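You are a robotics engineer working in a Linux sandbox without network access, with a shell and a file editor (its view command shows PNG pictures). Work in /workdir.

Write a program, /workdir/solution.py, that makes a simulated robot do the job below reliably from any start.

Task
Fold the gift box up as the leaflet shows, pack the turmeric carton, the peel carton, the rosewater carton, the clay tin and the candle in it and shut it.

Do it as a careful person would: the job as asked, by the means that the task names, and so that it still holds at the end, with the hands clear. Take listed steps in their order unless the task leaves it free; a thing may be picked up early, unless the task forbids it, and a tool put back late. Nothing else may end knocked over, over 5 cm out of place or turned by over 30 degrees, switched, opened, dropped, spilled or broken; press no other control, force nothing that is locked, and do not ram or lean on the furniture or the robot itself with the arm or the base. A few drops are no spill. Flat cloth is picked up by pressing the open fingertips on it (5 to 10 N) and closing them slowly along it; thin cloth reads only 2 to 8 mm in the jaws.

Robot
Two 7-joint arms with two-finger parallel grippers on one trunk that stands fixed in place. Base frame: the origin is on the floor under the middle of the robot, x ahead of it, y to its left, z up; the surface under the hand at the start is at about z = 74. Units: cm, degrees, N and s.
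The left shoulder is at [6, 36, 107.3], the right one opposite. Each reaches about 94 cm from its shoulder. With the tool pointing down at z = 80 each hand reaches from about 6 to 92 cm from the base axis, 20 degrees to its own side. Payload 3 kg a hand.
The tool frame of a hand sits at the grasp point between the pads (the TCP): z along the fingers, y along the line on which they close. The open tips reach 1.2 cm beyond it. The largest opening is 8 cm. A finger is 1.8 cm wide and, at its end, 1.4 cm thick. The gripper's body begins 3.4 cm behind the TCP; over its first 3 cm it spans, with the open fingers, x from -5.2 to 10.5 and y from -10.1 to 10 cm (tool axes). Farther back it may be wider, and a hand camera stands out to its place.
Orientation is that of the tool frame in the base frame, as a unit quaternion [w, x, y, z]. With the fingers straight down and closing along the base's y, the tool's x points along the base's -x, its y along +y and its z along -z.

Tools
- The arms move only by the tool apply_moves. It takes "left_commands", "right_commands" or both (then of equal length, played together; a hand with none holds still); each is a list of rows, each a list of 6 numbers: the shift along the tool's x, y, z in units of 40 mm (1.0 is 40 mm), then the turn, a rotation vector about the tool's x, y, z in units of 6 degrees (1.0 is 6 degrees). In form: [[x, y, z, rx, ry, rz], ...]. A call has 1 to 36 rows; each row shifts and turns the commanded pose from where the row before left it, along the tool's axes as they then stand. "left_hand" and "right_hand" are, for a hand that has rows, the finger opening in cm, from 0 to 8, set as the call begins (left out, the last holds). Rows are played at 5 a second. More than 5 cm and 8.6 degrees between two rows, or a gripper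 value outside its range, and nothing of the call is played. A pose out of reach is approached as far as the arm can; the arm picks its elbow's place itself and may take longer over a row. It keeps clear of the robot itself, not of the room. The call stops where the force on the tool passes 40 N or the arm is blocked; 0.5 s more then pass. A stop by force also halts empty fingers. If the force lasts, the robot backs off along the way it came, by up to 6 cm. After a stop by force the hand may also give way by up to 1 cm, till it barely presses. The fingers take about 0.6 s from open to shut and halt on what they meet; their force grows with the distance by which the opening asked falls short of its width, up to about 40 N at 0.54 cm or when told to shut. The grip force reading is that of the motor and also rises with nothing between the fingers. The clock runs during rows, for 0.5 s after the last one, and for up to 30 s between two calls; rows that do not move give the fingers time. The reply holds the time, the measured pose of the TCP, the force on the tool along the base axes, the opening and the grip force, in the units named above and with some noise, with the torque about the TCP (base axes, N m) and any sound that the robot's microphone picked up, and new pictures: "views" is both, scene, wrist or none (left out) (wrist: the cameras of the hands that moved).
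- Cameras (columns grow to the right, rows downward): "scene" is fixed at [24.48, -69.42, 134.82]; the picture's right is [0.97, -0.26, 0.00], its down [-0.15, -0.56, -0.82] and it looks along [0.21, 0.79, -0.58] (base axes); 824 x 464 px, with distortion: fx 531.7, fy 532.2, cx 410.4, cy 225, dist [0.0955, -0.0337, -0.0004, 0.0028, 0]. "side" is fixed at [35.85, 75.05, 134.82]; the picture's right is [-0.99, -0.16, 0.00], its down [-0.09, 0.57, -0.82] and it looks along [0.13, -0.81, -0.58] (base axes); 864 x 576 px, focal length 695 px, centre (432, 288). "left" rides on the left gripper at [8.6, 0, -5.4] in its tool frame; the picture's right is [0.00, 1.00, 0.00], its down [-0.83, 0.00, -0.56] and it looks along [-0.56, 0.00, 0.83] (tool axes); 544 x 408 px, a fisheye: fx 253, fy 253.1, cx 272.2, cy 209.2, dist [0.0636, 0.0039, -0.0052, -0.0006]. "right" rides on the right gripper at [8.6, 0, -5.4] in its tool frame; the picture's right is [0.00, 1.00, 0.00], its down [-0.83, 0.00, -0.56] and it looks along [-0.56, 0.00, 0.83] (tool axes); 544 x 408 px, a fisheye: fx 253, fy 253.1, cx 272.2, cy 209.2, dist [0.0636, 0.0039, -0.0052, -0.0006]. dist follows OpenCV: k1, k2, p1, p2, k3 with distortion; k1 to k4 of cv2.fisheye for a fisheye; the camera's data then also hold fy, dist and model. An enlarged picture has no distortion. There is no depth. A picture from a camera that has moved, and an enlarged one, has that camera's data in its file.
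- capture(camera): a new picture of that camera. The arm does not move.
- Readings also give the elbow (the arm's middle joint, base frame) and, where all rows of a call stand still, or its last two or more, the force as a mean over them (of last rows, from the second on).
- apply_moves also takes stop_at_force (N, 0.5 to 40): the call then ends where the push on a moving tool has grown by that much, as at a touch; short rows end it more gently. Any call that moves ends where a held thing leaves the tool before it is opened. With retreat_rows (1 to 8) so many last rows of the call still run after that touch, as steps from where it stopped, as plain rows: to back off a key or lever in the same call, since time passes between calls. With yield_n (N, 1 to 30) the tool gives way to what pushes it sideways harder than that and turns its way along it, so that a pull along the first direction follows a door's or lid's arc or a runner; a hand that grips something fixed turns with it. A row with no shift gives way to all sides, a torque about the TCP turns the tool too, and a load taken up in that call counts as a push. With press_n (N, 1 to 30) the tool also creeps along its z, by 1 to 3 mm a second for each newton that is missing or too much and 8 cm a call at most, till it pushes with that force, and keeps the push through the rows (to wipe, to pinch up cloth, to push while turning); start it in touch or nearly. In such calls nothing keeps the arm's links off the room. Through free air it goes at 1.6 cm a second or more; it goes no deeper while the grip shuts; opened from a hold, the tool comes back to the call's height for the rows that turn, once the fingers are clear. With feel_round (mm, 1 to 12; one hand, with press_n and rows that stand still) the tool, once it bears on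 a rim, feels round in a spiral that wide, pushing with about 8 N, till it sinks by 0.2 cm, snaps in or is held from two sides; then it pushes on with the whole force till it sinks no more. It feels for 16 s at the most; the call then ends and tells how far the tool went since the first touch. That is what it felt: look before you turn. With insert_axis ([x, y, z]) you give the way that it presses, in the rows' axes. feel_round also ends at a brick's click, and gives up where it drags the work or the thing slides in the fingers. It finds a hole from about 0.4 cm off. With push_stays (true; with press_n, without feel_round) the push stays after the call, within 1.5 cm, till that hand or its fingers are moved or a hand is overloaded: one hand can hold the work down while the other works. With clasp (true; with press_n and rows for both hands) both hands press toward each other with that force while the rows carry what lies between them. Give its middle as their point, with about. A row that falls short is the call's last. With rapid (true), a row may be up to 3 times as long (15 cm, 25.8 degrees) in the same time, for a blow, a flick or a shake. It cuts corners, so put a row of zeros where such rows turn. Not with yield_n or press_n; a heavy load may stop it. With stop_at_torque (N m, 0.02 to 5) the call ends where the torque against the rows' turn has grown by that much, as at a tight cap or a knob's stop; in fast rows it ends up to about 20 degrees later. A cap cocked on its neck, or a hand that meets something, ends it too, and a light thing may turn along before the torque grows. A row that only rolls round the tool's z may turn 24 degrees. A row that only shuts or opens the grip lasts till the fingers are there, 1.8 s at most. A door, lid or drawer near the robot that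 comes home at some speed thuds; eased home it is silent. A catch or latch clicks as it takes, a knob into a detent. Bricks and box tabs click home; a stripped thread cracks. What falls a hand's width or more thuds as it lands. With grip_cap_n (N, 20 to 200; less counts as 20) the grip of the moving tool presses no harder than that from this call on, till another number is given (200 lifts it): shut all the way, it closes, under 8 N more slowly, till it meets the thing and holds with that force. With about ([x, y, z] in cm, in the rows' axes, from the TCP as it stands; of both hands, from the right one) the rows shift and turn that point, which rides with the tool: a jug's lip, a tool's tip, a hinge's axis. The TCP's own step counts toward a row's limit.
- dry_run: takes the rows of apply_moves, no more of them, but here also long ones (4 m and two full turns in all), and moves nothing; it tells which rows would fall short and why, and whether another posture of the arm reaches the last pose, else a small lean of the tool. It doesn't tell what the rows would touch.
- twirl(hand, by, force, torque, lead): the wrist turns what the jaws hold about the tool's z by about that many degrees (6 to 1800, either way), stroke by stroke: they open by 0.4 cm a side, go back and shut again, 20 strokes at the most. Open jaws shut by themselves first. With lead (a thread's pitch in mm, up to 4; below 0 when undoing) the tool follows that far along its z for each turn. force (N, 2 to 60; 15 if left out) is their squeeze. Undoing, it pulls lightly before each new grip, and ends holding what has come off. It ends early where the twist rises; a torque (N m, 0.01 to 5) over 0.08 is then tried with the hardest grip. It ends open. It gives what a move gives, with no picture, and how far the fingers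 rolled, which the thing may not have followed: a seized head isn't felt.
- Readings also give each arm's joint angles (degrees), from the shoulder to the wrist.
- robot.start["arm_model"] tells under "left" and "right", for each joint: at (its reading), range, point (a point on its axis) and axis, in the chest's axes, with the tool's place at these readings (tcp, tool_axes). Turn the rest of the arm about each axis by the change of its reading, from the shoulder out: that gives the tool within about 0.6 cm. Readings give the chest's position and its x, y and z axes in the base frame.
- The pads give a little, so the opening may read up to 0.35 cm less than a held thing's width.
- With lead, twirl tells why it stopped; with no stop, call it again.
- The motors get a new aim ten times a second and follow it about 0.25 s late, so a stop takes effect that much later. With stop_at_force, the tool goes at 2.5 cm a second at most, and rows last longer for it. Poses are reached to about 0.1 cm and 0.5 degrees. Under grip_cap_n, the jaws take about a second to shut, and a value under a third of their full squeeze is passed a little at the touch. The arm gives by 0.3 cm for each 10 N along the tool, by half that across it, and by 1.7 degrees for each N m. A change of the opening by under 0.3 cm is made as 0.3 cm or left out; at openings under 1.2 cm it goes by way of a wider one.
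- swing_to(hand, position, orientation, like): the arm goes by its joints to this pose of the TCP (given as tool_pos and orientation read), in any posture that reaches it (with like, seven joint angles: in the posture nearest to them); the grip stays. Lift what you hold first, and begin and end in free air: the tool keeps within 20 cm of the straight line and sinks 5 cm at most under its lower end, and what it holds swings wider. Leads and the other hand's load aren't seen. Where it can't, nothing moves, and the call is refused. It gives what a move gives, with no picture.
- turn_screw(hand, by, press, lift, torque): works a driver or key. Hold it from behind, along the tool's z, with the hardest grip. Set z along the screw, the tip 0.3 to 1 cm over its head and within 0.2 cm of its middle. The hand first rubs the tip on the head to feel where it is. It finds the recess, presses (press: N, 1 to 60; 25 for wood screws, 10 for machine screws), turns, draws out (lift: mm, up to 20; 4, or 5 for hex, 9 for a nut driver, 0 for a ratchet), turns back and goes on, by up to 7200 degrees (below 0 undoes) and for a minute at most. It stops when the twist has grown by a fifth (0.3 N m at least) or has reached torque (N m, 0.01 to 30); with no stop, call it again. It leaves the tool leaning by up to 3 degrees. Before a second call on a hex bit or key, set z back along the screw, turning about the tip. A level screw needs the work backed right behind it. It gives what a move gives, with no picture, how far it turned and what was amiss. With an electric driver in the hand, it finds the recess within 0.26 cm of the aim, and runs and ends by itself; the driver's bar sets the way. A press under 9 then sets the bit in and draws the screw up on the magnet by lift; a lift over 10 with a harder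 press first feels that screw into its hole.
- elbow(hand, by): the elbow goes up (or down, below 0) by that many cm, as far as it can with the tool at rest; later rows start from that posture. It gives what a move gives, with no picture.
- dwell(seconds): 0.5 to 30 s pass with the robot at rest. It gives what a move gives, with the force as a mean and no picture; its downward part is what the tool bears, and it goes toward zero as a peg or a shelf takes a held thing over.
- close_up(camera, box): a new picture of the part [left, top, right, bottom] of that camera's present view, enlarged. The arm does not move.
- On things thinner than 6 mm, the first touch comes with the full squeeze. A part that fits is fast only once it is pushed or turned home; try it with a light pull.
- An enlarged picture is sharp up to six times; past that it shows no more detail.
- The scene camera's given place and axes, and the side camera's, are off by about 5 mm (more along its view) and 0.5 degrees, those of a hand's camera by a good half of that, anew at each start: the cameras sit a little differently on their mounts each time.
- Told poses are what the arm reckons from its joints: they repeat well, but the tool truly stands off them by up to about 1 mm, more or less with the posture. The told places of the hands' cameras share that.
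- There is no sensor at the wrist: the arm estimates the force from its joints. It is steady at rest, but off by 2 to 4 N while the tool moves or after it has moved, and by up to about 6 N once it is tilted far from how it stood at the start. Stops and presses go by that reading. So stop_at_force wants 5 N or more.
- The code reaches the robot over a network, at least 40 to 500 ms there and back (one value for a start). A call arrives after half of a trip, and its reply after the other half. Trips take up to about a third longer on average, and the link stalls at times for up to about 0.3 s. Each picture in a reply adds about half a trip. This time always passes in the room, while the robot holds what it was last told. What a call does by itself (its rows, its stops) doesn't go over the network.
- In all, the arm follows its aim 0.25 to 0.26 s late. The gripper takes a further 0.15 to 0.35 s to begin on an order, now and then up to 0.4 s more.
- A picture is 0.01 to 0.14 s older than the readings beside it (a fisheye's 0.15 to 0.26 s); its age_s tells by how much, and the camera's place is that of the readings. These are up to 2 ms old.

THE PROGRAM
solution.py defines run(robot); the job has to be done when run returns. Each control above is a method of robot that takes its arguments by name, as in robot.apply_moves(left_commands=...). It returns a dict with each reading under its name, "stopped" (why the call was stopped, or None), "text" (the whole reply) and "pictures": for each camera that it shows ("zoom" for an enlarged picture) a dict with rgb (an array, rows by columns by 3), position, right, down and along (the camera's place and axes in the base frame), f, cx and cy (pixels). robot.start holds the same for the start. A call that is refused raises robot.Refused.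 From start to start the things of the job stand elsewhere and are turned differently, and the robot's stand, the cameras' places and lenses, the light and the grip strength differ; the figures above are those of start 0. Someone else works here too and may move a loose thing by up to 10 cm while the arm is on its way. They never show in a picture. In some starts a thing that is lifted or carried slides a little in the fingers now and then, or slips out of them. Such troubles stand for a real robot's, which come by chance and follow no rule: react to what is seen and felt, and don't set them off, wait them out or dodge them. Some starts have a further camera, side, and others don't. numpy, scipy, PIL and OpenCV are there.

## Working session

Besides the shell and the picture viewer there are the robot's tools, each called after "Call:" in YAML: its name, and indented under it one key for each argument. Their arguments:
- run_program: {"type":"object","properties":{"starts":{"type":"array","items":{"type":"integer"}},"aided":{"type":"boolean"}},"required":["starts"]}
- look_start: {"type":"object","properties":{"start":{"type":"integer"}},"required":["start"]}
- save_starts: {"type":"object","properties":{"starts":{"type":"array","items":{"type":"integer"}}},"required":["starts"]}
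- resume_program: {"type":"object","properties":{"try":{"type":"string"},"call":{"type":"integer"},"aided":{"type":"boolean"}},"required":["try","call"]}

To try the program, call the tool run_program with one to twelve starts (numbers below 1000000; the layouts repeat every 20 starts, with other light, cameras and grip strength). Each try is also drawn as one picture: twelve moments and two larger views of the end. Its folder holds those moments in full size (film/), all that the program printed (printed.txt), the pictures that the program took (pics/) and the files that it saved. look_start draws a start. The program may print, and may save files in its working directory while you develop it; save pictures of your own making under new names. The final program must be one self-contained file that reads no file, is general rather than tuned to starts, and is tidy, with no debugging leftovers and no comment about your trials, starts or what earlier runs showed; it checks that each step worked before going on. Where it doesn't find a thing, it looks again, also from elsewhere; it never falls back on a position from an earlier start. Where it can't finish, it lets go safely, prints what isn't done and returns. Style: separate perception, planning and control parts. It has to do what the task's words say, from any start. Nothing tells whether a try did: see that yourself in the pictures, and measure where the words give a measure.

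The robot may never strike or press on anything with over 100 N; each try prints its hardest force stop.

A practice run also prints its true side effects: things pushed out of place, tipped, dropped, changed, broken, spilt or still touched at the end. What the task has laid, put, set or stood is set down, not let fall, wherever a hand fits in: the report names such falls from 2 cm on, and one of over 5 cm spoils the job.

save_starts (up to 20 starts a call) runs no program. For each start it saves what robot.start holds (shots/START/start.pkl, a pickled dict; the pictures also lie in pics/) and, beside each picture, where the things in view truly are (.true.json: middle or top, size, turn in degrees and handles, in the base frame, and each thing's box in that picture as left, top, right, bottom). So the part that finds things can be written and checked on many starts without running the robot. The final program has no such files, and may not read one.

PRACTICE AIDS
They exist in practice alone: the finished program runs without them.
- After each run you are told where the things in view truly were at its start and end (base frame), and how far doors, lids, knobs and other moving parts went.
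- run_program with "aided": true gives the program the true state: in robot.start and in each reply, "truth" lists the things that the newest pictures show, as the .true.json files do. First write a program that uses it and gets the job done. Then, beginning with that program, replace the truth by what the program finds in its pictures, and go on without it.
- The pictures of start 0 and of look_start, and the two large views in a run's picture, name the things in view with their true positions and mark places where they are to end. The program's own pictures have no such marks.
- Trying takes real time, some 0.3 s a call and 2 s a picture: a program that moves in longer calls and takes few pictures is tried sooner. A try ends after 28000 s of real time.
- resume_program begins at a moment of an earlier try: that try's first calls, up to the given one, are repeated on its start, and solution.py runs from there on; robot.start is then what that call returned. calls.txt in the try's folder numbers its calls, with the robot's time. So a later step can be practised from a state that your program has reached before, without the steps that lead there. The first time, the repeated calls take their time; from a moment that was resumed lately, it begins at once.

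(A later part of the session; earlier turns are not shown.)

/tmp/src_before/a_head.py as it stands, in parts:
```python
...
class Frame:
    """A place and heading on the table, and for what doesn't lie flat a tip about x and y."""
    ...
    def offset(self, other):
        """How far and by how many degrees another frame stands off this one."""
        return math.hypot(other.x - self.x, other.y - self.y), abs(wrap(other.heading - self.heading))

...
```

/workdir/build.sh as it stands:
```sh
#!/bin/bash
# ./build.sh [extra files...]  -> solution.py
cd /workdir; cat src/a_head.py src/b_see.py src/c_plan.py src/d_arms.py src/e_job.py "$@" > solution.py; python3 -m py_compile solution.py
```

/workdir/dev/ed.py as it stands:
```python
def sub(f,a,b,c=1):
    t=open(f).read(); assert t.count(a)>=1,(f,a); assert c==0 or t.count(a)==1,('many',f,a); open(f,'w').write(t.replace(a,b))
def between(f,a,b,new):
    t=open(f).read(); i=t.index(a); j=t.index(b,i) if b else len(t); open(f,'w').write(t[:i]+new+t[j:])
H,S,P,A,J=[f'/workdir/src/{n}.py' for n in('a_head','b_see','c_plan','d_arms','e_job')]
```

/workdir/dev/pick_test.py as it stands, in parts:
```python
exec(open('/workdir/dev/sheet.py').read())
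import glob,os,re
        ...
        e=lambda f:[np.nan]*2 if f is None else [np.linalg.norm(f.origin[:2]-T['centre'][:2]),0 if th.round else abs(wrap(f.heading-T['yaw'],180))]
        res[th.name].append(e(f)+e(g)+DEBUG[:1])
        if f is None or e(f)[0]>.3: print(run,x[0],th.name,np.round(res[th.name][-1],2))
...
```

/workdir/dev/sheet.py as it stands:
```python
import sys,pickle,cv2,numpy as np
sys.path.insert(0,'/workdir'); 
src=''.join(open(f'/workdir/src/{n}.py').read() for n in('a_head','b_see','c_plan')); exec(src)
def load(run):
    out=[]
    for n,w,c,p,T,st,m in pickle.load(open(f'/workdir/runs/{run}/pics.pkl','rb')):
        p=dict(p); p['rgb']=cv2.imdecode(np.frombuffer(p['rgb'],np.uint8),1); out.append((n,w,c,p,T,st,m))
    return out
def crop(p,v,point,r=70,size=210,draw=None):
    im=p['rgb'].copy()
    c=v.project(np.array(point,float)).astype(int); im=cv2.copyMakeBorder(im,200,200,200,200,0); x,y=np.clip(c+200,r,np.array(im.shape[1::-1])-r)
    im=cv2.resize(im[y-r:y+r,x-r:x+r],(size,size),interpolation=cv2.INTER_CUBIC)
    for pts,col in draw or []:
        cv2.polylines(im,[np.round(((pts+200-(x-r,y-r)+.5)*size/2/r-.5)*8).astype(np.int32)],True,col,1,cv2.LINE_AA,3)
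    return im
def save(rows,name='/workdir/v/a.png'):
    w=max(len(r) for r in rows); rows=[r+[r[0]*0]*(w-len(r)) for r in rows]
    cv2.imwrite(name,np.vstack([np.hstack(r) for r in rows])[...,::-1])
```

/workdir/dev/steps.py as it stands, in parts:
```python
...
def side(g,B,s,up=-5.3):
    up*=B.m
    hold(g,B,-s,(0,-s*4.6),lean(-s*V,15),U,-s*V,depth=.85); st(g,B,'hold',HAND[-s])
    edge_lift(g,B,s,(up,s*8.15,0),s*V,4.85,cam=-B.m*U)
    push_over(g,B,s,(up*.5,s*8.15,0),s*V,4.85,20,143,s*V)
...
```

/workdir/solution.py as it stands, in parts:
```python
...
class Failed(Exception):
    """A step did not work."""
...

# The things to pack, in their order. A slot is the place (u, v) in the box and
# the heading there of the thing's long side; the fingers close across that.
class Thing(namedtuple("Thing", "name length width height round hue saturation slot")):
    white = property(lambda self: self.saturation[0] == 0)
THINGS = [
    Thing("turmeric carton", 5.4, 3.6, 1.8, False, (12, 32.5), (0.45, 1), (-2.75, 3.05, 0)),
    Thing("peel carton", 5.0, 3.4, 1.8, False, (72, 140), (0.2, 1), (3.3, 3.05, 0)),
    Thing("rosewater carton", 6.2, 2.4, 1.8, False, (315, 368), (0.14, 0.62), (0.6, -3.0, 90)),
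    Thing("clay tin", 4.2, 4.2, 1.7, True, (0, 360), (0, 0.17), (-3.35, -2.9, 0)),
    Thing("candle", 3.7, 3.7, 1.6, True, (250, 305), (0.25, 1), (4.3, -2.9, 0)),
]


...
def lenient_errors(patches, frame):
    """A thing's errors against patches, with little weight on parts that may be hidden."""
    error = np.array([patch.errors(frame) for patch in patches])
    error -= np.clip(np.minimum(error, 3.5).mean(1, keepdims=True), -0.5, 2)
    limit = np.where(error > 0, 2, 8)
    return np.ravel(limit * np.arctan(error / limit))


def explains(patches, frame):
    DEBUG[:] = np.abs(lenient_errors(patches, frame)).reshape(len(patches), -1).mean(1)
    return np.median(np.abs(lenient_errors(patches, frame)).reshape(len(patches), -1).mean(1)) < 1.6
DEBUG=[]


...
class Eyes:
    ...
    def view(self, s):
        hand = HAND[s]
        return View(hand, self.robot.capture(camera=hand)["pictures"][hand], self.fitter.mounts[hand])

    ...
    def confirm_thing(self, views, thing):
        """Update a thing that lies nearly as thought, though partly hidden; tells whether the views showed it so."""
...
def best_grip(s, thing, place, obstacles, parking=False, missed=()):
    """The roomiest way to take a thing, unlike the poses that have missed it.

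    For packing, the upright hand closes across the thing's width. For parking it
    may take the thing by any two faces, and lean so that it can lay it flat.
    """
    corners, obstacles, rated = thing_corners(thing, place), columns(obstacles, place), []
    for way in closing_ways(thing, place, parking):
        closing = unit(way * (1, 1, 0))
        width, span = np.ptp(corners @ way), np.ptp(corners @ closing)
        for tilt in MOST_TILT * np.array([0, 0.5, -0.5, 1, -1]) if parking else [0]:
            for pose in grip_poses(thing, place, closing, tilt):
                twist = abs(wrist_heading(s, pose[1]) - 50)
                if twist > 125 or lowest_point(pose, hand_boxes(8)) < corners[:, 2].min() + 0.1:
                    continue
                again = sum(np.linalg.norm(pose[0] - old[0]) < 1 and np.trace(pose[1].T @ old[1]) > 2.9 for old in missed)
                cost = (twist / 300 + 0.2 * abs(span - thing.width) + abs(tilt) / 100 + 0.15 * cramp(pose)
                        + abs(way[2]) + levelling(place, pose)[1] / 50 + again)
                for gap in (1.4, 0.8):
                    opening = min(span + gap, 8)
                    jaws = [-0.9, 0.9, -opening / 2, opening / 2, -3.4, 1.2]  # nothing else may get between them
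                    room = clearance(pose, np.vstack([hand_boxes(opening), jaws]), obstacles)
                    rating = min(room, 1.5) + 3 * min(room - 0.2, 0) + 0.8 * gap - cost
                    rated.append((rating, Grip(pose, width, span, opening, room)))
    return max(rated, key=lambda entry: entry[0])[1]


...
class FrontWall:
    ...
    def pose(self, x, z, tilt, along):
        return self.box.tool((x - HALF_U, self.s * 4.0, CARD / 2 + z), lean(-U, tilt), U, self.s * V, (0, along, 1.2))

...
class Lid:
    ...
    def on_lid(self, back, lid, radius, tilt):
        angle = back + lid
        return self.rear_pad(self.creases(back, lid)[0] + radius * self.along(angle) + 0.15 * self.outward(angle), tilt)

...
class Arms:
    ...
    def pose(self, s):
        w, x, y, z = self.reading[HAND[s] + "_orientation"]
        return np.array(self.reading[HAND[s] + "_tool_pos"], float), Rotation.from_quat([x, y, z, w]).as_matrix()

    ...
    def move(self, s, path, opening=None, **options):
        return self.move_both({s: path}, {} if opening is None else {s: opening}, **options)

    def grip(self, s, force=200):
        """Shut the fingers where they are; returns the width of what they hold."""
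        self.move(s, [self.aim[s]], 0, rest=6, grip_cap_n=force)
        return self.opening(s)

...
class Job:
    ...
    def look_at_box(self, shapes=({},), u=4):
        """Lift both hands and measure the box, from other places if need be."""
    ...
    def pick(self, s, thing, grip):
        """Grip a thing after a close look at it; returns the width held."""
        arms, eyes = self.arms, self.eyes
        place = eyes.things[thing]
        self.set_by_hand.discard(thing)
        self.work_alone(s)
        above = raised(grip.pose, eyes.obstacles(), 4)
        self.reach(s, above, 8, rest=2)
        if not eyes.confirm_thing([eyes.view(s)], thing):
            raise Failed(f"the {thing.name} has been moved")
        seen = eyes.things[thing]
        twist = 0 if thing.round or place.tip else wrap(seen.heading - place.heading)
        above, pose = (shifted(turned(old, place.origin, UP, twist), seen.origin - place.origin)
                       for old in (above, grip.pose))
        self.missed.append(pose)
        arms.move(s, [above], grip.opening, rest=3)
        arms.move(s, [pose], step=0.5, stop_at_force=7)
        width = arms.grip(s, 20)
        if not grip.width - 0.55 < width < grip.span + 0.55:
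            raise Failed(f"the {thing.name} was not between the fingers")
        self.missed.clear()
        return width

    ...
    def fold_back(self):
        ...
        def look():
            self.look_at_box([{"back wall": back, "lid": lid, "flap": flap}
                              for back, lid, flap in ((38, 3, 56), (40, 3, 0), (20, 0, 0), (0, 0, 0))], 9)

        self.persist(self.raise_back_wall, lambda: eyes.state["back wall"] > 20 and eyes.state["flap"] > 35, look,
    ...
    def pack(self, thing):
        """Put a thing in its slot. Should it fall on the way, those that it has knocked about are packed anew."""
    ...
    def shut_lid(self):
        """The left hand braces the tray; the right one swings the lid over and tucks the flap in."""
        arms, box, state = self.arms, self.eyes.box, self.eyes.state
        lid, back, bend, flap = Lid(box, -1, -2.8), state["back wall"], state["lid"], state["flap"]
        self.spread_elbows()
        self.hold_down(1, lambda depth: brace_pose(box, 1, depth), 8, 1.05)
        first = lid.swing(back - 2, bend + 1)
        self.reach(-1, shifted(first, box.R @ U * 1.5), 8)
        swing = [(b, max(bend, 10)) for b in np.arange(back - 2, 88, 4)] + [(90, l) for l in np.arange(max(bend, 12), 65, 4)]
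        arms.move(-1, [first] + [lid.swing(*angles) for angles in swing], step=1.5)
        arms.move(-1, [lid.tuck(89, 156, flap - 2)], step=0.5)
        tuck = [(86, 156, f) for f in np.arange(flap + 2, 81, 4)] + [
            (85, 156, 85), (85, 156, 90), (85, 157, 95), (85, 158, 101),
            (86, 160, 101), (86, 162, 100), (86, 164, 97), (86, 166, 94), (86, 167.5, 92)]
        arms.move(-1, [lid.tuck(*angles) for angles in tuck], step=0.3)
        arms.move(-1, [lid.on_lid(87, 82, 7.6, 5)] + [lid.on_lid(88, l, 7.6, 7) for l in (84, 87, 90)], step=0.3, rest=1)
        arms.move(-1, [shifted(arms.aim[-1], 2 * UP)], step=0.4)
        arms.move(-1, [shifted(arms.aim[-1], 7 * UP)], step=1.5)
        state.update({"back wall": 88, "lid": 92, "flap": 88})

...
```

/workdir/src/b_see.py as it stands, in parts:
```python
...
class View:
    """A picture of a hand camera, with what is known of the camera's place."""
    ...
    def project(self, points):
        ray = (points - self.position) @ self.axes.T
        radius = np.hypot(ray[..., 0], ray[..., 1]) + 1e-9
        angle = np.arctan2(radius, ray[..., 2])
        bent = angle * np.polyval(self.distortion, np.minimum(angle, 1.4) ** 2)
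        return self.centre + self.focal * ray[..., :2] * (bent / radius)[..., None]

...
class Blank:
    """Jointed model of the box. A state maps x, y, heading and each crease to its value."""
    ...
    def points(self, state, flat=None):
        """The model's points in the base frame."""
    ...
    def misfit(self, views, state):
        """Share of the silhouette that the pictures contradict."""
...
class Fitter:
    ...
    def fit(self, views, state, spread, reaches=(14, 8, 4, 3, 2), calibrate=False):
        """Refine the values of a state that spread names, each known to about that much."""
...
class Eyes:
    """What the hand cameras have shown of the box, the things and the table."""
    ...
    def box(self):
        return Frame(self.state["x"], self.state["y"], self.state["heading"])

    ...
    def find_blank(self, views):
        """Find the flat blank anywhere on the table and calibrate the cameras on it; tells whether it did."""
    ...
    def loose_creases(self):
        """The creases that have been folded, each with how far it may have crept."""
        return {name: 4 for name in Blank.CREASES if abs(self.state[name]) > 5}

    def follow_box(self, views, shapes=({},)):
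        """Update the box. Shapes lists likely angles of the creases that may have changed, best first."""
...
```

```bash
cd /workdir && cat > /tmp/e.py <<'EOF'
import sys; sys.path.insert(0,'/workdir/dev')
from ed import *
sub(J,'''        if not eyes.confirm_thing([eyes.view(s)], thing):
            raise Failed(f"the {thing.name} has been moved")
        seen''','''        self.missed.append(grip.pose)
        if not eyes.confirm_thing([eyes.view(s)], thing):
            raise Failed(f"the {thing.name} has been moved")
        seen''')
sub(J,'''        self.missed.append(pose)
''','')
sub(S,'''    DEBUG[:] = np.abs(lenient_errors(patches, frame)).reshape(len(patches), -1).mean(1)
''','')
sub(S,'''DEBUG=[]
''','')
sub(H,'''# The things to pack, in their order. A slot is the place (u, v) in the box and
# the heading there of the thing's long side; the fingers close across that.
class Thing(namedtuple("Thing", "name length width height round hue saturation slot")):
    white = property(lambda self: self.saturation[0] == 0)
THINGS = [''','''
class Thing(namedtuple("Thing", "name length width height round hue saturation slot")):
    """A thing to pack. Its slot is a place (u, v) in the box and the heading there of its long side."""

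    @property
    def white(self):
        return self.saturation[0] == 0


THINGS = [  # in the order of packing''')
sub(P,'''                again = sum(np.linalg.norm(pose[0] - old[0]) < 1 and np.trace(pose[1].T @ old[1]) > 2.9 for old in missed)
''','''                again = sum(np.linalg.norm(pose[0] - point) < 1 and np.trace(pose[1].T @ R) > 2.9
                            for point, R in missed)
''')
sub(J,'''        swing = [(b, max(bend, 10)) for b in np.arange(back - 2, 88, 4)] + [(90, l) for l in np.arange(max(bend, 12), 65, 4)]
''','''        swing = [(b, max(bend, 10)) for b in np.arange(back - 2, 88, 4)]
        swing += [(90, b) for b in np.arange(max(bend, 12), 65, 4)]
''')
sub(J,'''        arms.move(-1, [lid.on_lid(87, 82, 7.6, 5)] + [lid.on_lid(88, l, 7.6, 7) for l in (84, 87, 90)], step=0.3, rest=1)
''','''        press = [lid.on_lid(87, 82, 7.6, 5)] + [lid.on_lid(88, b, 7.6, 7) for b in (84, 87, 90)]
        arms.move(-1, press, step=0.3, rest=1)
''')
sub(J,'''            self.look_at_box([{"back wall": back, "lid": lid, "flap": flap}
                              for back, lid, flap in ((88, 92, 88), (80, 75, 70), (55, 45, 58), (45, 25, 58), (38, 3, 56))])
''','''            shapes = (88, 92, 88), (80, 75, 70), (55, 45, 58), (45, 25, 58), (38, 3, 56)
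            self.look_at_box([{"back wall": back, "lid": lid, "flap": flap} for back, lid, flap in shapes])
''')
EOF
python3 /tmp/e.py; sed -i 's/+DEBUG\[:1\]//' dev/pick_test.py; ./build.sh; awk 'length>120{print FILENAME": "FNR": "length}' src/*.py; python3 -m pyflakes solution.py 2>&1 | head; cat dev/allmock.sh; time dev/allmock.sh 2>&1 | tail -25
```

```text
python3.13: No module named pyflakes
#!/bin/bash
cd /workdir; L=${@:-$(seq 0 19)}
for s in $L; do echo $s; done | xargs -P 2 -I{} sh -c 'python3 dev/mock2.py {} > /tmp/mock_{}.txt 2>&1'
for s in $L; do grep -v "The box is folded\|calls" /tmp/mock_$s.txt | sed 's/ carton//; s/    aside/ |/; s/Not done.*//' | tr '\n' ' ' | tr -s ' '| cut -c1-420; echo; done

start 8 | peel 43 24 -> 43 27 | rosewater 52 16 -> 54 27 | clay tin 48 -29 -> 48 -33 | candle 39 -21 -> 41 -40 | turmeric 29 23 -> 63 21 SING set_down:1486<put_in<attempt right 0.039 [ 91. 6. -55. 159. 17. 18. 38.] 

start 9 | rosewater 64 12 -> 64 19 | turmeric 32 30 -> 40 30 TIGHT pick:1445<holding<set_aside right [ 18. -7. 17. 167. -2. 31. -20.] | clay tin 29 -19 -> 41 -22 | candle 34 -29 -> 40 -29 

start 10 | clay tin 30 -17 -> 41 -31 | rosewater 32 24 -> 39 24 

start 11 | clay tin 29 -12 -> 38 -22 | candle 52 -18 -> 52 -23 

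start 12 | peel 34 10 -> 43 24 | rosewater 52 17 -> 53 20 | turmeric 32 24 -> 58 28 | candle 33 -39 -> 40 -42 

start 13 | turmeric 36 18 -> 37 20 

start 14 | turmeric 65 15 -> 64 19 THING lift_edge:1556<fold<fold_flap left peel 0.62 | clay tin 30 -24 -> 41 -37 

start 15 | rosewater 40 22 -> 41 31 | candle 58 -24 -> 60 -26 | turmeric 30 28 -> 46 22 | clay tin 31 -30 -> 40 -30 

start 16 | clay tin 42 -10 -> 42 -22 | candle 63 -19 -> 61 -25 TIGHT slide:1382<place_blank left [-74. 67. 84. 162. -87. 55. -4.] TIGHT slide:1383<place_blank left [-65. 67. 77. 161. -95. 52. 5.] TIGHT slide:1385<place_blank left [ -59. 68. 68. 158. -104. 50. 8.] | rosewater 33 36 -> 41 36 

start 17 | turmeric 26 17 -> 42 28 | clay tin 44 -16 -> 44 -22 TIGHT pick:1445<holding<set_aside left [ 20. -4. 3. 167. -40. 39. -24.] | peel 32 30 -> 40 30 

start 18 | rosewater 31 28 -> 39 25 | candle 31 -29 -> 39 -25 

start 19 | peel 42 17 -> 41 20 | rosewater 28 13 -> 50 19 | candle 68 -19 -> 64 -26 

real	1m47.438s
user	3m26.550s
sys	0m2.014s
```

```bash
cd /workdir && ./build.sh && cp -r src src_076 && grep -c "truth\|SPY\|DEBUG" solution.py
```

```text
0
```

Call:
run_program:
  starts: [42,51,66,89]

```text
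start 42: the program ran to its end; ended at 1135 s after 449 calls; force stops 0; side effects: none; picture: runs/076_start42/film.png
truly, at the start (base frame, cm): gift box middle [51.6, -3.4, 74.1], turned 102.0 degrees; turmeric carton middle [31.6, 9.7, 74.9], turned 36.0 degrees; gift box inside top [51.4, -3.4, 74.3], turned 102.0 degrees; peel carton middle [32.9, 19.5, 74.9], turned -126.0 degrees; rosewater carton middle [47.5, 27.4, 74.9], turned 63.0 degrees; clay tin middle [40.5, -24.0, 74.8], turned 122.0 degrees; candle middle [52.4, -22.4, 74.8], turned -10.0 degrees; gift box left side middle [53.8, -13.7, 74.1], turned to -0.0 degrees (shut 90.0, open 0.0); gift box left front ear middle [63.6, -11.6, 74.1], turned to -0.0 degrees (shut 90.0, open 0.0); gift box left back ear middle [44.2, -15.7, 74.1], turned to 0.0 degrees (shut 90.0, open 0.0); gift box right front ear middle [59.2, 9.0, 74.1], turned to -0.0 degrees (shut 90.0, open 0.0); gift box front wall middle [61.2, -1.3, 74.1], turned to -0.0 degrees (shut 90.0, open 0.0); gift box wall top middle [63.9, -0.8, 74.1], turned to -0.0 degrees (shut 90.0, open 0.0); gift box back wall middle [42.0, -5.4, 74.1], turned to -0.0 degrees (shut 90.0, open 0.0); dish lid middle [52.5, 53.5, 75.4], turned -90.0 degrees; gift box inner wall middle [66.5, -0.2, 74.1], turned to 0.0 degrees (shut 90.0, open 0.0)
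truly, at the end (base frame, cm): gift box middle [45.0, 1.9, 74.1], turned -108.0 degrees; turmeric carton middle [43.5, 5.7, 75.2], turned -18.0 degrees; gift box inside top [45.1, 1.8, 74.3], turned -108.0 degrees; peel carton middle [49.3, 3.8, 75.2], turned -18.0 degrees; rosewater carton middle [44.5, -1.1, 75.2], turned 72.0 degrees; clay tin middle [41.0, 0.3, 75.1], turned 54.0 degrees; candle middle [48.2, -2.1, 75.1], turned -81.0 degrees; gift box left lid wing middle [47.7, 9.0, 77.3], turned to 92.8 degrees (shut 90.0, open 0.0); gift box left side middle [47.5, 9.7, 76.6], turned to 89.9 degrees (shut 90.0, open 0.0); gift box left front ear middle [39.8, 9.1, 76.6], turned to 89.6 degrees (shut 90.0, open 0.0); gift box right lid wing middle [43.0, -5.5, 77.3], turned to 92.9 degrees (shut 90.0, open 0.0); gift box right back ear middle [50.0, -5.5, 76.6], turned to 89.4 degrees (shut 90.0, open 0.0); gift box right side middle [42.5, -5.9, 76.6], turned to 89.5 degrees (shut 90.0, open 0.0); gift box wall top middle [38.2, 4.1, 79.0], turned to 87.0 degrees (shut 90.0, open 0.0); gift box lid middle [45.7, 1.7, 79.1], turned to 91.5 degrees (shut 90.0, open 0.0); gift box left back ear middle [53.4, 4.9, 76.5], turned to 89.4 degrees (shut 90.0, open 0.0)
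truly, parts that move: gift box left side turns from 90 (shut) to 0 (open) degrees: -0 at the start, -0 to 151.4 on the way, 89.9 at the end; gift box left front ear turns from 90 (shut) to 0 (open) degrees: -0 at the start, -47.3 to 148.6 on the way, 89.6 at the end; gift box left back ear turns from 90 (shut) to 0 (open) degrees: 0 at the start, -47.2 to 147.4 on the way, 89.4 at the end; gift box right front ear turns from 90 (shut) to 0 (open) degrees: -0 at the start, -45.5 to 149.4 on the way, 89.6 at the end; gift box front wall turns from 90 (shut) to 0 (open) degrees: -0 at the start, -0 to 90.5 on the way, 89.4 at the end; gift box wall top turns from 90 (shut) to 0 (open) degrees: -0 at the start, -0 to 97.7 on the way, 87 at the end; gift box back wall turns from 90 (shut) to 0 (open) degrees: -0 at the start, -0.1 to 38.3 on the way, 37.6 at the end; gift box inner wall turns from 90 (shut) to 0 (open) degrees: 0 at the start, 0 to 109.7 on the way, 92.1 at the end
The box is folded, packed and shut.

start 51: the program ran to its end; ended at 911 s after 384 calls; force stops 0; side effects: none; picture: runs/076_start51/film.png
truly, at the start (base frame, cm): gift box middle [46.8, 5.5, 74.1], turned -84.0 degrees; turmeric carton middle [50.7, 40.5, 74.9], turned 95.0 degrees; gift box inside top [46.9, 5.5, 74.3], turned -84.0 degrees; peel carton middle [49.1, 24.5, 74.9], turned 35.0 degrees; rosewater carton middle [63.1, 26.4, 74.9], turned 26.0 degrees; clay tin middle [28.8, -12.1, 74.8], turned 10.0 degrees; candle middle [51.6, -18.1, 74.8], turned -148.0 degrees; gift box right lid wing middle [67.1, -2.0, 74.1], turned to 0.0 degrees (shut 90.0, open 0.0); gift box right back ear middle [57.6, -4.0, 74.1], turned to 0.0 degrees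 (shut 90.0, open 0.0); gift box right side middle [47.8, -5.0, 74.1], turned to -0.0 degrees (shut 90.0, open 0.0); gift box lid middle [65.8, 7.4, 74.1], turned to 0.0 degrees (shut 90.0, open 0.0); loofah pad middle [42.5, 60.5, 74.5], turned -90.0 degrees; gift box back wall middle [56.6, 6.5, 74.1], turned to -0.0 degrees (shut 90.0, open 0.0); dish lid middle [52.5, 63.5, 75.4], turned -90.0 degrees; gift box lid flap middle [74.6, 8.3, 74.1], turned to 0.0 degrees (shut 90.0, open 0.0); box leaflet middle [86.9, 10.0, 87.3], turned -90.0 degrees
truly, at the end (base frame, cm): gift box middle [45.0, 2.0, 74.1], turned -108.0 degrees; turmeric carton middle [43.5, 5.7, 75.2], turned 162.0 degrees; peel carton middle [49.0, 3.9, 75.2], turned -18.0 degrees; rosewater carton middle [44.6, -0.9, 75.2], turned -108.0 degrees; candle middle [48.4, -2.2, 75.1], turned 150.0 degrees; gift box left lid wing middle [47.7, 9.1, 77.4], turned to 93.4 degrees (shut 90.0, open 0.0); gift box left side middle [47.5, 9.8, 76.6], turned to 89.4 degrees (shut 90.0, open 0.0); gift box left front ear middle [39.9, 9.2, 76.6], turned to 89.6 degrees (shut 90.0, open 0.0); gift box right lid wing middle [43.0, -5.3, 77.4], turned to 94.8 degrees (shut 90.0, open 0.0); gift box right side middle [42.5, -5.7, 76.6], turned to 89.9 degrees (shut 90.0, open 0.0); gift box wall top middle [38.2, 4.2, 79.0], turned to 87.7 degrees (shut 90.0, open 0.0); gift box lid middle [45.7, 1.8, 79.2], turned to 90.7 degrees (shut 90.0, open 0.0); gift box left back ear middle [53.4, 5.0, 76.6], turned to 89.4 degrees (shut 90.0, open 0.0); gift box lid flap middle [39.0, 4.0, 77.5], turned to 88.5 degrees (shut 90.0, open 0.0); gift box inner wall middle [38.6, 4.1, 76.6], turned to 91.5 degrees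 (shut 90.0, open 0.0); gift box front wall middle [37.9, 4.3, 76.6], turned to 89.4 degrees (shut 90.0, open 0.0)
truly, parts that move: gift box right lid wing turns from 90 (shut) to 0 (open) degrees: 0 at the start, 0 to 162.5 on the way, 94.8 at the end; gift box right back ear turns from 90 (shut) to 0 (open) degrees: 0 at the start, -50.5 to 148.2 on the way, 89.4 at the end; gift box right side turns from 90 (shut) to 0 (open) degrees: -0 at the start, -0 to 152.3 on the way, 89.9 at the end; gift box lid turns from 90 (shut) to 0 (open) degrees: 0 at the start, -0.1 to 90.7 on the way, 90.7 at the end; gift box back wall turns from 90 (shut) to 0 (open) degrees: -0 at the start, -0.7 to 38.1 on the way, 37.5 at the end; gift box lid flap turns from 90 (shut) to 0 (open) degrees: 0 at the start, 0 to 104.9 on the way, 88.5 at the end; gift box left side turns from 90 (shut) to 0 (open) degrees: -0 at the start, -0 to 150.9 on the way, 89.4 at the end; gift box left back ear turns from 90 (shut) to 0 (open) degrees: 0 at the start, -45.2 to 147.1 on the way, 89.4 at the end
The box is folded, packed and shut.

start 66: the program ran to its end; ended at 717 s after 291 calls; force stops 0; side effects: none; picture: runs/076_start66/film.png
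truly, at the start (base frame, cm): gift box middle [43.6, -4.9, 74.1], turned -110.0 degrees; turmeric carton middle [28.7, 16.6, 74.9], turned -65.0 degrees; gift box inside top [43.7, -5.0, 74.3], turned -110.0 degrees; peel carton middle [63.9, 6.2, 74.9], turned 140.0 degrees; rosewater carton middle [41.1, 25.8, 74.9], turned -5.0 degrees; clay tin middle [50.6, -28.1, 74.8], turned -95.0 degrees; candle middle [51.9, -37.3, 74.8], turned 170.0 degrees; gift box right back ear middle [49.1, -18.2, 74.1], turned to 0.0 degrees (shut 90.0, open 0.0); gift box right lid wing middle [58.5, -20.5, 74.1], turned to 0.0 degrees (shut 90.0, open 0.0); gift box right side middle [39.9, -14.8, 74.1], turned to -0.0 degrees (shut 90.0, open 0.0); gift box back wall middle [52.8, -8.3, 74.1], turned to -0.0 degrees (shut 90.0, open 0.0); gift box lid middle [61.5, -11.5, 74.1], turned to 0.0 degrees (shut 90.0, open 0.0); gift box lid flap middle [69.8, -14.6, 74.1], turned to 0.0 degrees (shut 90.0, open 0.0); gift box right front ear middle [30.5, -11.4, 74.1], turned to -0.0 degrees (shut 90.0, open 0.0); gift box left back ear middle [56.4, 1.6, 74.1], turned to 0.0 degrees (shut 90.0, open 0.0); gift box left lid wing middle [65.1, -2.7, 74.1], turned to 0.0 degrees (shut 90.0, open 0.0)
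truly, at the end (base frame, cm): gift box middle [35.2, -0.9, 74.2], turned -97.0 degrees; turmeric carton middle [50.2, 18.7, 74.9], turned -64.0 degrees; gift box inside top [35.3, -1.0, 74.3], turned -97.0 degrees; peel carton middle [64.1, 18.8, 74.9], turned 140.0 degrees; rosewater carton middle [41.1, 25.8, 74.9], turned -5.0 degrees; clay tin middle [50.6, -28.1, 74.8], turned -95.0 degrees; candle middle [51.9, -37.3, 74.8], turned 170.0 degrees; gift box left back ear middle [43.0, 3.7, 76.6], turned to 85.2 degrees (shut 90.0, open 0.0); gift box right back ear middle [41.8, -7.3, 76.6], turned to 85.1 degrees (shut 90.0, open 0.0); gift box right lid wing middle [53.3, -12.7, 74.2], turned to 0.5 degrees (shut 90.0, open 0.0); gift box left lid wing middle [55.3, 4.4, 76.0], turned to 92.1 degrees (shut 90.0, open 0.0); gift box left side middle [36.1, 7.2, 76.6], turned to 88.8 degrees (shut 90.0, open 0.0); gift box right side middle [34.2, -9.1, 76.6], turned to 88.8 degrees (shut 90.0, open 0.0); gift box back wall middle [44.9, -2.1, 74.2], turned to -0.0 degrees (shut 90.0, open 0.0); gift box lid middle [54.1, -3.2, 74.1], turned to 0.0 degrees (shut 90.0, open 0.0); gift box left front ear middle [28.7, 5.1, 76.6], turned to 89.6 degrees (shut 90.0, open 0.0)
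truly, parts that move: gift box right back ear turns from 90 (shut) to 0 (open) degrees: 0 at the start, -40.5 to 148 on the way, 85.1 at the end; gift box right lid wing turns from 90 (shut) to 0 (open) degrees: 0 at the start, 0 to 0.5 on the way, 0.5 at the end; gift box right side turns from 90 (shut) to 0 (open) degrees: -0 at the start, -0 to 149.7 on the way, 88.8 at the end; gift box back wall turns from 90 (shut) to 0 (open) degrees: -0 at the start, -0.2 to 7.5 on the way, -0 at the end; gift box lid turns from 90 (shut) to 0 (open) degrees: 0 at the start, 0 to 0.7 on the way, 0 at the end; gift box lid flap turns from 90 (shut) to 0 (open) degrees: 0 at the start, 0 to 0 on the way, 0 at the end; gift box right front ear turns from 90 (shut) to 0 (open) degrees: -0 at the start, -40.5 to 149.8 on the way, 89.6 at the end; gift box left back ear turns from 90 (shut) to 0 (open) degrees: 0 at the start, -33.6 to 148 on the way, 85.2 at the end
Stopped: folding the right wing: the box has been moved. Not done: fold the wings; fold the back wall and the flap; set the box ready for packing; pack the turmeric carton; pack the peel carton; pack the rosewater carton; pack the clay tin; pack the candle; check the packed box; shut the lid; take the hands away

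start 89: the program ran to its end; ended at 908 s after 395 calls; force stops 0; side effects: none; picture: runs/076_start89/film.png
truly, at the start (base frame, cm): gift box middle [44.7, -3.8, 74.1], turned -102.0 degrees; turmeric carton middle [32.3, 29.8, 74.9], turned -131.0 degrees; gift box inside top [44.8, -3.9, 74.3], turned -102.0 degrees; peel carton middle [54.7, 31.2, 74.9], turned 178.0 degrees; rosewater carton middle [64.1, 12.5, 74.9], turned 143.0 degrees; clay tin middle [29.3, -19.2, 74.8], turned -143.0 degrees; candle middle [33.7, -28.6, 74.8], turned -166.0 degrees; gift box right back ear middle [52.1, -16.1, 74.1], turned to 0.0 degrees (shut 90.0, open 0.0); gift box right lid wing middle [61.7, -17.1, 74.1], turned to 0.0 degrees (shut 90.0, open 0.0); gift box right side middle [42.5, -14.2, 74.1], turned to -0.0 degrees (shut 90.0, open 0.0); gift box back wall middle [54.3, -5.8, 74.1], turned to -0.0 degrees (shut 90.0, open 0.0); gift box lid middle [63.4, -7.7, 74.1], turned to 0.0 degrees (shut 90.0, open 0.0); gift box left side middle [46.8, 6.5, 74.1], turned to -0.0 degrees (shut 90.0, open 0.0); gift box left back ear middle [56.4, 4.5, 74.1], turned to 0.0 degrees (shut 90.0, open 0.0); gift box lid flap middle [72.0, -9.5, 74.1], turned to 0.0 degrees (shut 90.0, open 0.0); gift box left front ear middle [37.0, 8.5, 74.1], turned to -0.0 degrees (shut 90.0, open 0.0)
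truly, at the end (base frame, cm): gift box middle [45.0, 2.1, 74.1], turned -108.0 degrees; turmeric carton middle [43.4, 5.7, 75.2], turned -18.0 degrees; gift box inside top [45.2, 2.0, 74.3], turned -108.0 degrees; peel carton middle [49.3, 3.9, 75.2], turned 162.0 degrees; rosewater carton middle [44.6, -1.1, 75.2], turned 72.0 degrees; clay tin middle [41.1, 0.3, 75.1], turned 149.0 degrees; candle middle [48.3, -2.1, 75.1], turned 132.0 degrees; gift box left lid wing middle [47.7, 9.2, 77.3], turned to 93.6 degrees (shut 90.0, open 0.0); gift box left side middle [47.5, 9.8, 76.6], turned to 90.1 degrees (shut 90.0, open 0.0); gift box left front ear middle [39.9, 9.2, 76.5], turned to 89.6 degrees (shut 90.0, open 0.0); gift box right lid wing middle [43.1, -5.3, 77.3], turned to 93.2 degrees (shut 90.0, open 0.0); gift box right back ear middle [50.1, -5.3, 76.6], turned to 89.4 degrees (shut 90.0, open 0.0); gift box right side middle [42.5, -5.7, 76.6], turned to 89.7 degrees (shut 90.0, open 0.0); gift box wall top middle [38.3, 4.3, 79.0], turned to 87.3 degrees (shut 90.0, open 0.0); gift box lid middle [45.7, 1.8, 79.1], turned to 91.1 degrees (shut 90.0, open 0.0); gift box left back ear middle [53.5, 5.1, 76.5], turned to 89.4 degrees (shut 90.0, open 0.0)
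truly, parts that move: gift box right back ear turns from 90 (shut) to 0 (open) degrees: 0 at the start, -47 to 147.4 on the way, 89.4 at the end; gift box right lid wing turns from 90 (shut) to 0 (open) degrees: 0 at the start, 0 to 160.2 on the way, 93.2 at the end; gift box right side turns from 90 (shut) to 0 (open) degrees: -0 at the start, -0 to 151.3 on the way, 89.7 at the end; gift box back wall turns from 90 (shut) to 0 (open) degrees: -0 at the start, -0.2 to 38.4 on the way, 37.7 at the end; gift box lid turns from 90 (shut) to 0 (open) degrees: 0 at the start, -0.1 to 91.1 on the way, 91.1 at the end; gift box left side turns from 90 (shut) to 0 (open) degrees: -0 at the start, -0 to 151.8 on the way, 90.1 at the end; gift box left back ear turns from 90 (shut) to 0 (open) degrees: 0 at the start, -48.7 to 147.4 on the way, 89.4 at the end; gift box lid flap turns from 90 (shut) to 0 (open) degrees: 0 at the start, 0 to 104.7 on the way, 88.2 at the end
The box is folded, packed and shut.
```

```bash
cd /workdir; tail -42 runs/076_start66/calls.txt | cut -c1-110; ls runs/076_start66/pics | tail -30 | tr '\n' ' '
```

```text
250 633.1 s apply_moves
251 637.2 s apply_moves
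252 638.3 s apply_moves
253 644.4 s apply_moves
254 646.9 s apply_moves
255 650.7 s apply_moves
256 652.0 s apply_moves
257 655.3 s apply_moves
258 659.4 s apply_moves
259 666.1 s dwell
260 668.8 s apply_moves
261 671.7 s apply_moves
262 671.9 s capture
263 672.2 s capture
264 673.6 s swing_to
265 676.9 s apply_moves
266 677.1 s capture
267 679.8 s apply_moves
268 682.5 s apply_moves
269 682.7 s capture
270 683.0 s capture
271 684.9 s swing_to
272 688.2 s apply_moves
273 688.4 s capture
274 691.1 s apply_moves
275 693.8 s apply_moves
276 694.0 s capture
277 694.3 s capture
278 696.1 s swing_to
279 699.4 s apply_moves
280 699.6 s capture
281 702.3 s apply_moves
282 705.0 s apply_moves
283 705.2 s capture
284 705.5 s capture
285 707.4 s swing_to
286 710.7 s apply_moves
287 710.9 s capture
288 713.6 s apply_moves
289 716.3 s apply_moves
290 716.5 s capture
291 716.9 s capture
285_right.json 285_right.png 308_left.json 308_left.png 309_right.json 309_right.png 312_left.json 312_left.png 316_left.json 316_left.png 317_right.json 317_right.png 320_left.json 320_left.png 323_left.json 323_left.png 324_right.json 324_right.png 327_left.json 327_left.png 330_left.json 330_left.png 331_right.json 331_right.png 334_left.json 334_left.png 337_left.json 337_left.png 338_right.json 338_right.png 
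```

View /workdir/runs/076_start66/film.png

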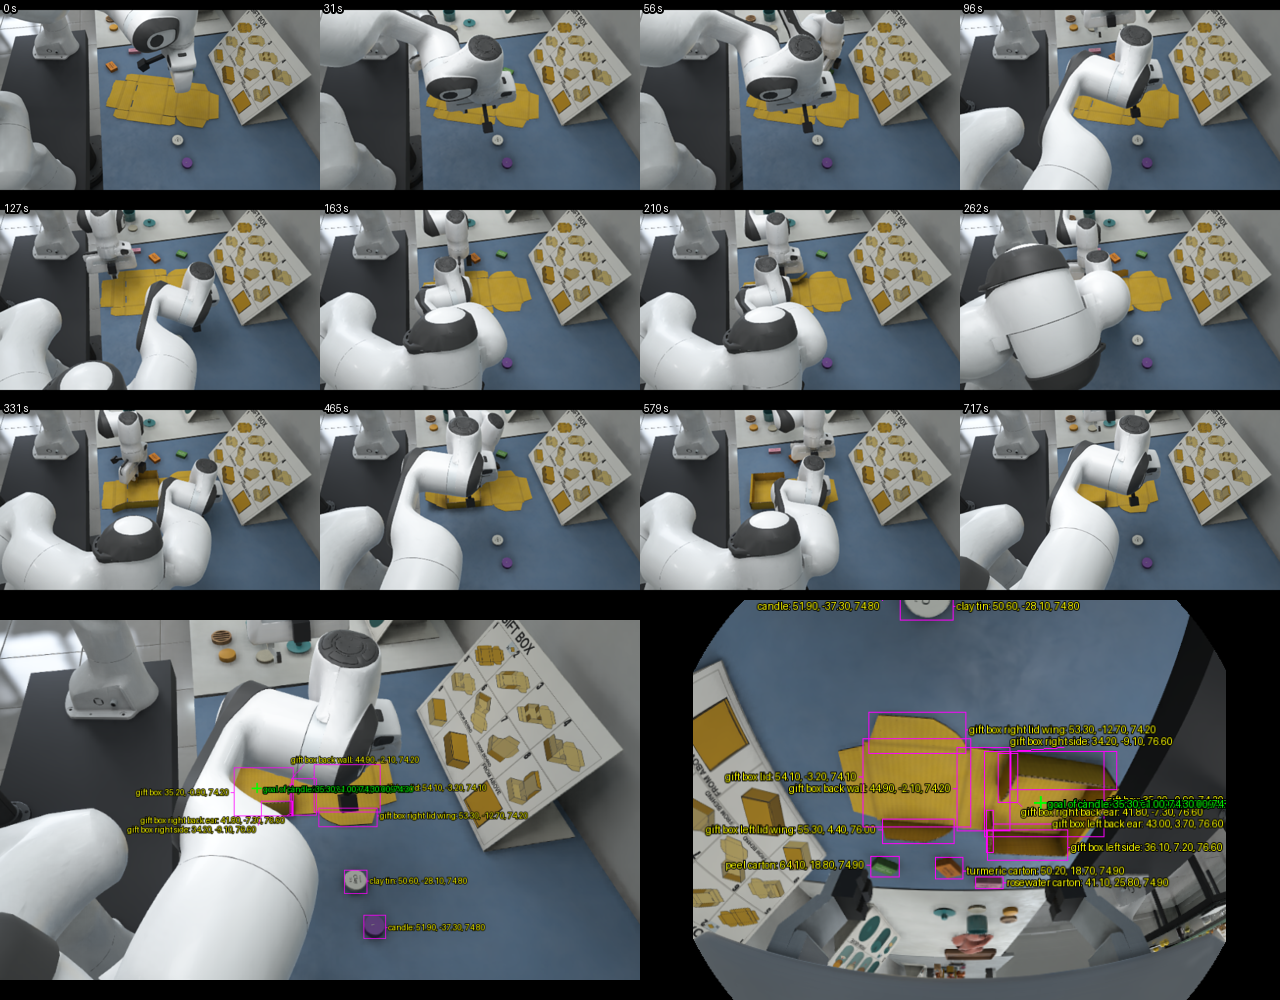

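```bash
cd /workdir && cat > dev/clean_pics.py <<'EOF'
exec(open('/workdir/dev/sheet.py').read())
import glob,json,os
def pics(run):
    out=[]
    for f in sorted(glob.glob(f'/workdir/runs/{run}/pics/*.png')):
        n,h=os.path.basename(f)[:-4].split('_')
        if h not in('left','right') or int(n)==0: continue
        p=json.load(open(f[:-4]+'.json')); p['rgb']=cv2.imread(f)[...,::-1].copy(); out.append((int(n),h,p))
    return out
def overlay(eyes,v,p,state):
    im=p['rgb'].copy(); px=v.project(eyes.blank.points(state))
    for r in eyes.blank.rings[1::2]: cv2.polylines(im,[np.round(px[r]*8).astype(np.int32)],True,(255,0,0),1,cv2.LINE_AA,3)
    return im
EOF
cat runs/076_start66/pics/334_left.json | head -c 600; cat > /tmp/t.py <<'EOF'
exec(open('/workdir/dev/clean_pics.py').read())
P=pics('076_start66'); e=Eyes(None); mk=lambda x:View(x[1],x[2],e.fitter.mounts[x[1]])
print(e.find_blank([mk(x) for x in P[:8]]),{k:np.round(v,2) for k,v in e.fitter.mounts.items()})
e.state.update({'x':35.2,'y':-.9,'heading':-7,'left side':89,'right side':89,'left front ear':89,'right front ear':89,'left back ear':85,'right back ear':85,'front wall':89,'wall top':87,'inner wall':92,'left wing':92})
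D={x[0]:x for x in P}; vs=[mk(D[330]),mk(D[331])]; e.follow_box(vs); print({k:round(v,1) for k,v in e.state.items()},e.blank.misfit(vs,e.state))
v=mk(D[334]); st=e.fitter.fit([v], e.state, {"x": 1, "y": 1, "heading": 2, **e.loose_creases()}, (12, 6, 3)); print({k:round(x,1) for k,x in st.items()},e.blank.misfit([v],st),e.blank.misfit([v],e.state))
m=np.dstack([v.card*255,v.card*255,v.table*255]).astype(np.uint8)
save([[overlay(e,v,D[334][2],e.state),overlay(e,v,{'rgb':m},st)]])
EOF
python3 /tmp/t.py
```

```text
{"position": [52.53, 11.63, 81.59], "right": [0.9854, -0.1431, -0.0919], "down": [-0.0243, -0.6537, 0.7564], "along": [-0.1683, -0.7432, -0.6476], "f": 253.0, "cx": 272.2, "cy": 209.2, "fy": 253.1, "dist": [0.0636, 0.0039, -0.0052, -0.0006], "model": "fisheye", "age_s": 0.234}True {'left': array([ 0.21, -0.1 , -0.19,  0.21, -0.15,  0.09]), 'right': array([ 0.12,  0.11, -0.29,  0.5 ,  0.04,  0.29])}
{'x': np.float64(35.1), 'y': np.float64(-0.9), 'heading': np.float64(-6.6), 'front wall': np.float64(90.5), 'wall top': np.float64(87.0), 'inner wall': np.float64(92.0), 'back wall': 0.0, 'lid': 0.0, 'flap': 0.0, 'left side': np.float64(92.3), 'left front ear': np.float64(89.0), 'left back ear': np.float64(85.1), 'left wing': np.float64(96.9), 'right side': np.float64(92.5), 'right front ear': np.float64(89.0), 'right back ear': np.float64(86.4), 'right wing': 0.0} 0.0
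{'x': np.float64(34.5), 'y': np.float64(-0.6), 'heading': np.float64(-6.6), 'front wall': np.float64(90.5), 'wall top': np.float64(87.0), 'inner wall': np.float64(92.0), 'back wall': 0.0, 'lid': 0.0, 'flap': 0.0, 'left side': np.float64(92.4), 'left front ear': np.float64(89.0), 'left back ear': np.float64(85.1), 'left wing': np.float64(88.4), 'right side': np.float64(90.9), 'right front ear': np.float64(89.0), 'right back ear': np.float64(86.3), 'right wing': 0.0} 0.004295519275364574 0.018042464057888223
```

View /workdir/v/a.png

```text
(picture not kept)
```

```bash
cd /workdir && cat > dev/stayed_test.py <<'EOF'
exec(open('/workdir/dev/sheet.py').read())
import glob,os,collections,multiprocessing as mp
def one(run):
    out=[]; e=Eyes(None); calls={c[0]:c for c in pickle.load(open(f'/workdir/runs/{run}/calls.pkl','rb'))}
    for x in load(run):
        if 'check_box_stayed' not in x[1] and not x[1].startswith('view:') : continue
        if 'check_box' not in x[1] and 'put_in' not in x[1]: continue
        e.state=x[5]; e.fitter.mounts=x[6]; v=View(x[2],x[3],x[6][x[2]])
        st=e.fitter.fit([v], e.state, {"x": 1, "y": 1, "heading": 2, **e.loose_creases()}, (12, 6, 3)); sh,tw=e.box.offset(Frame(st['x'],st['y'],st['heading']))
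        b=x[4]['gift box']; tsh,ttw=e.box.offset(Frame(*b['centre'][:2],b['yaw']+90))
        key=calls[x[0]-1][2].split(':')[0]+' '+x[2]+' '+str(sum(abs(e.state[c])>20 for c in Blank.CREASES))
        out.append((key,run,x[0],sh,tw,e.blank.misfit([v],st),e.blank.misfit([v],e.state),tsh,ttw))
    return out
with mp.Pool(2) as p: R=sum(p.map(one,[os.path.basename(d) for d in sorted(glob.glob('/workdir/runs/06[1248]_start*'))]),[])
G=collections.defaultdict(list)
for r in R:
    if r[7]>.7 or r[8]>2.5: print('moved',r[:3],np.round(r[3:],3))
    else: G[r[0]].append(r[3:])
np.set_printoptions(precision=3,suppress=True)
for k,v in G.items(): print(k,len(v),np.mean(v,0)[:4],np.max(v,0))
EOF
time python3 dev/stayed_test.py
```

```text
multiprocessing.pool.RemoteTraceback: 
"""
Traceback (most recent call last):
  File "/workdir/dev/stayed_test.py", line 11, in one
    key=calls[x[0]-1][2].split(':')[0]+' '+x[2]+' '+str(sum(abs(e.state[c])>20 for c in Blank.CREASES))
        ~~~~~^^^^^^^^
KeyError: 260
"""

The above exception was the direct cause of the following exception:

Traceback (most recent call last):
  File "/workdir/dev/stayed_test.py", line 14, in <module>
    with mp.Pool(2) as p: R=sum(p.map(one,[os.path.basename(d) for d in sorted(glob.glob('/workdir/runs/06[1248]_start*'))]),[])
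                                ~~~~~^^^^^^^^^^^^^^^^^^^^^^^^^^^^^^^^^^^^^^^^^^^^^^^^^^^^^^^^^^^^^^^^^^^^^^^^^^^^^^^^^^^^^^^
KeyError: 260

real	0m14.312s
user	0m26.297s
sys	0m0.747s
```

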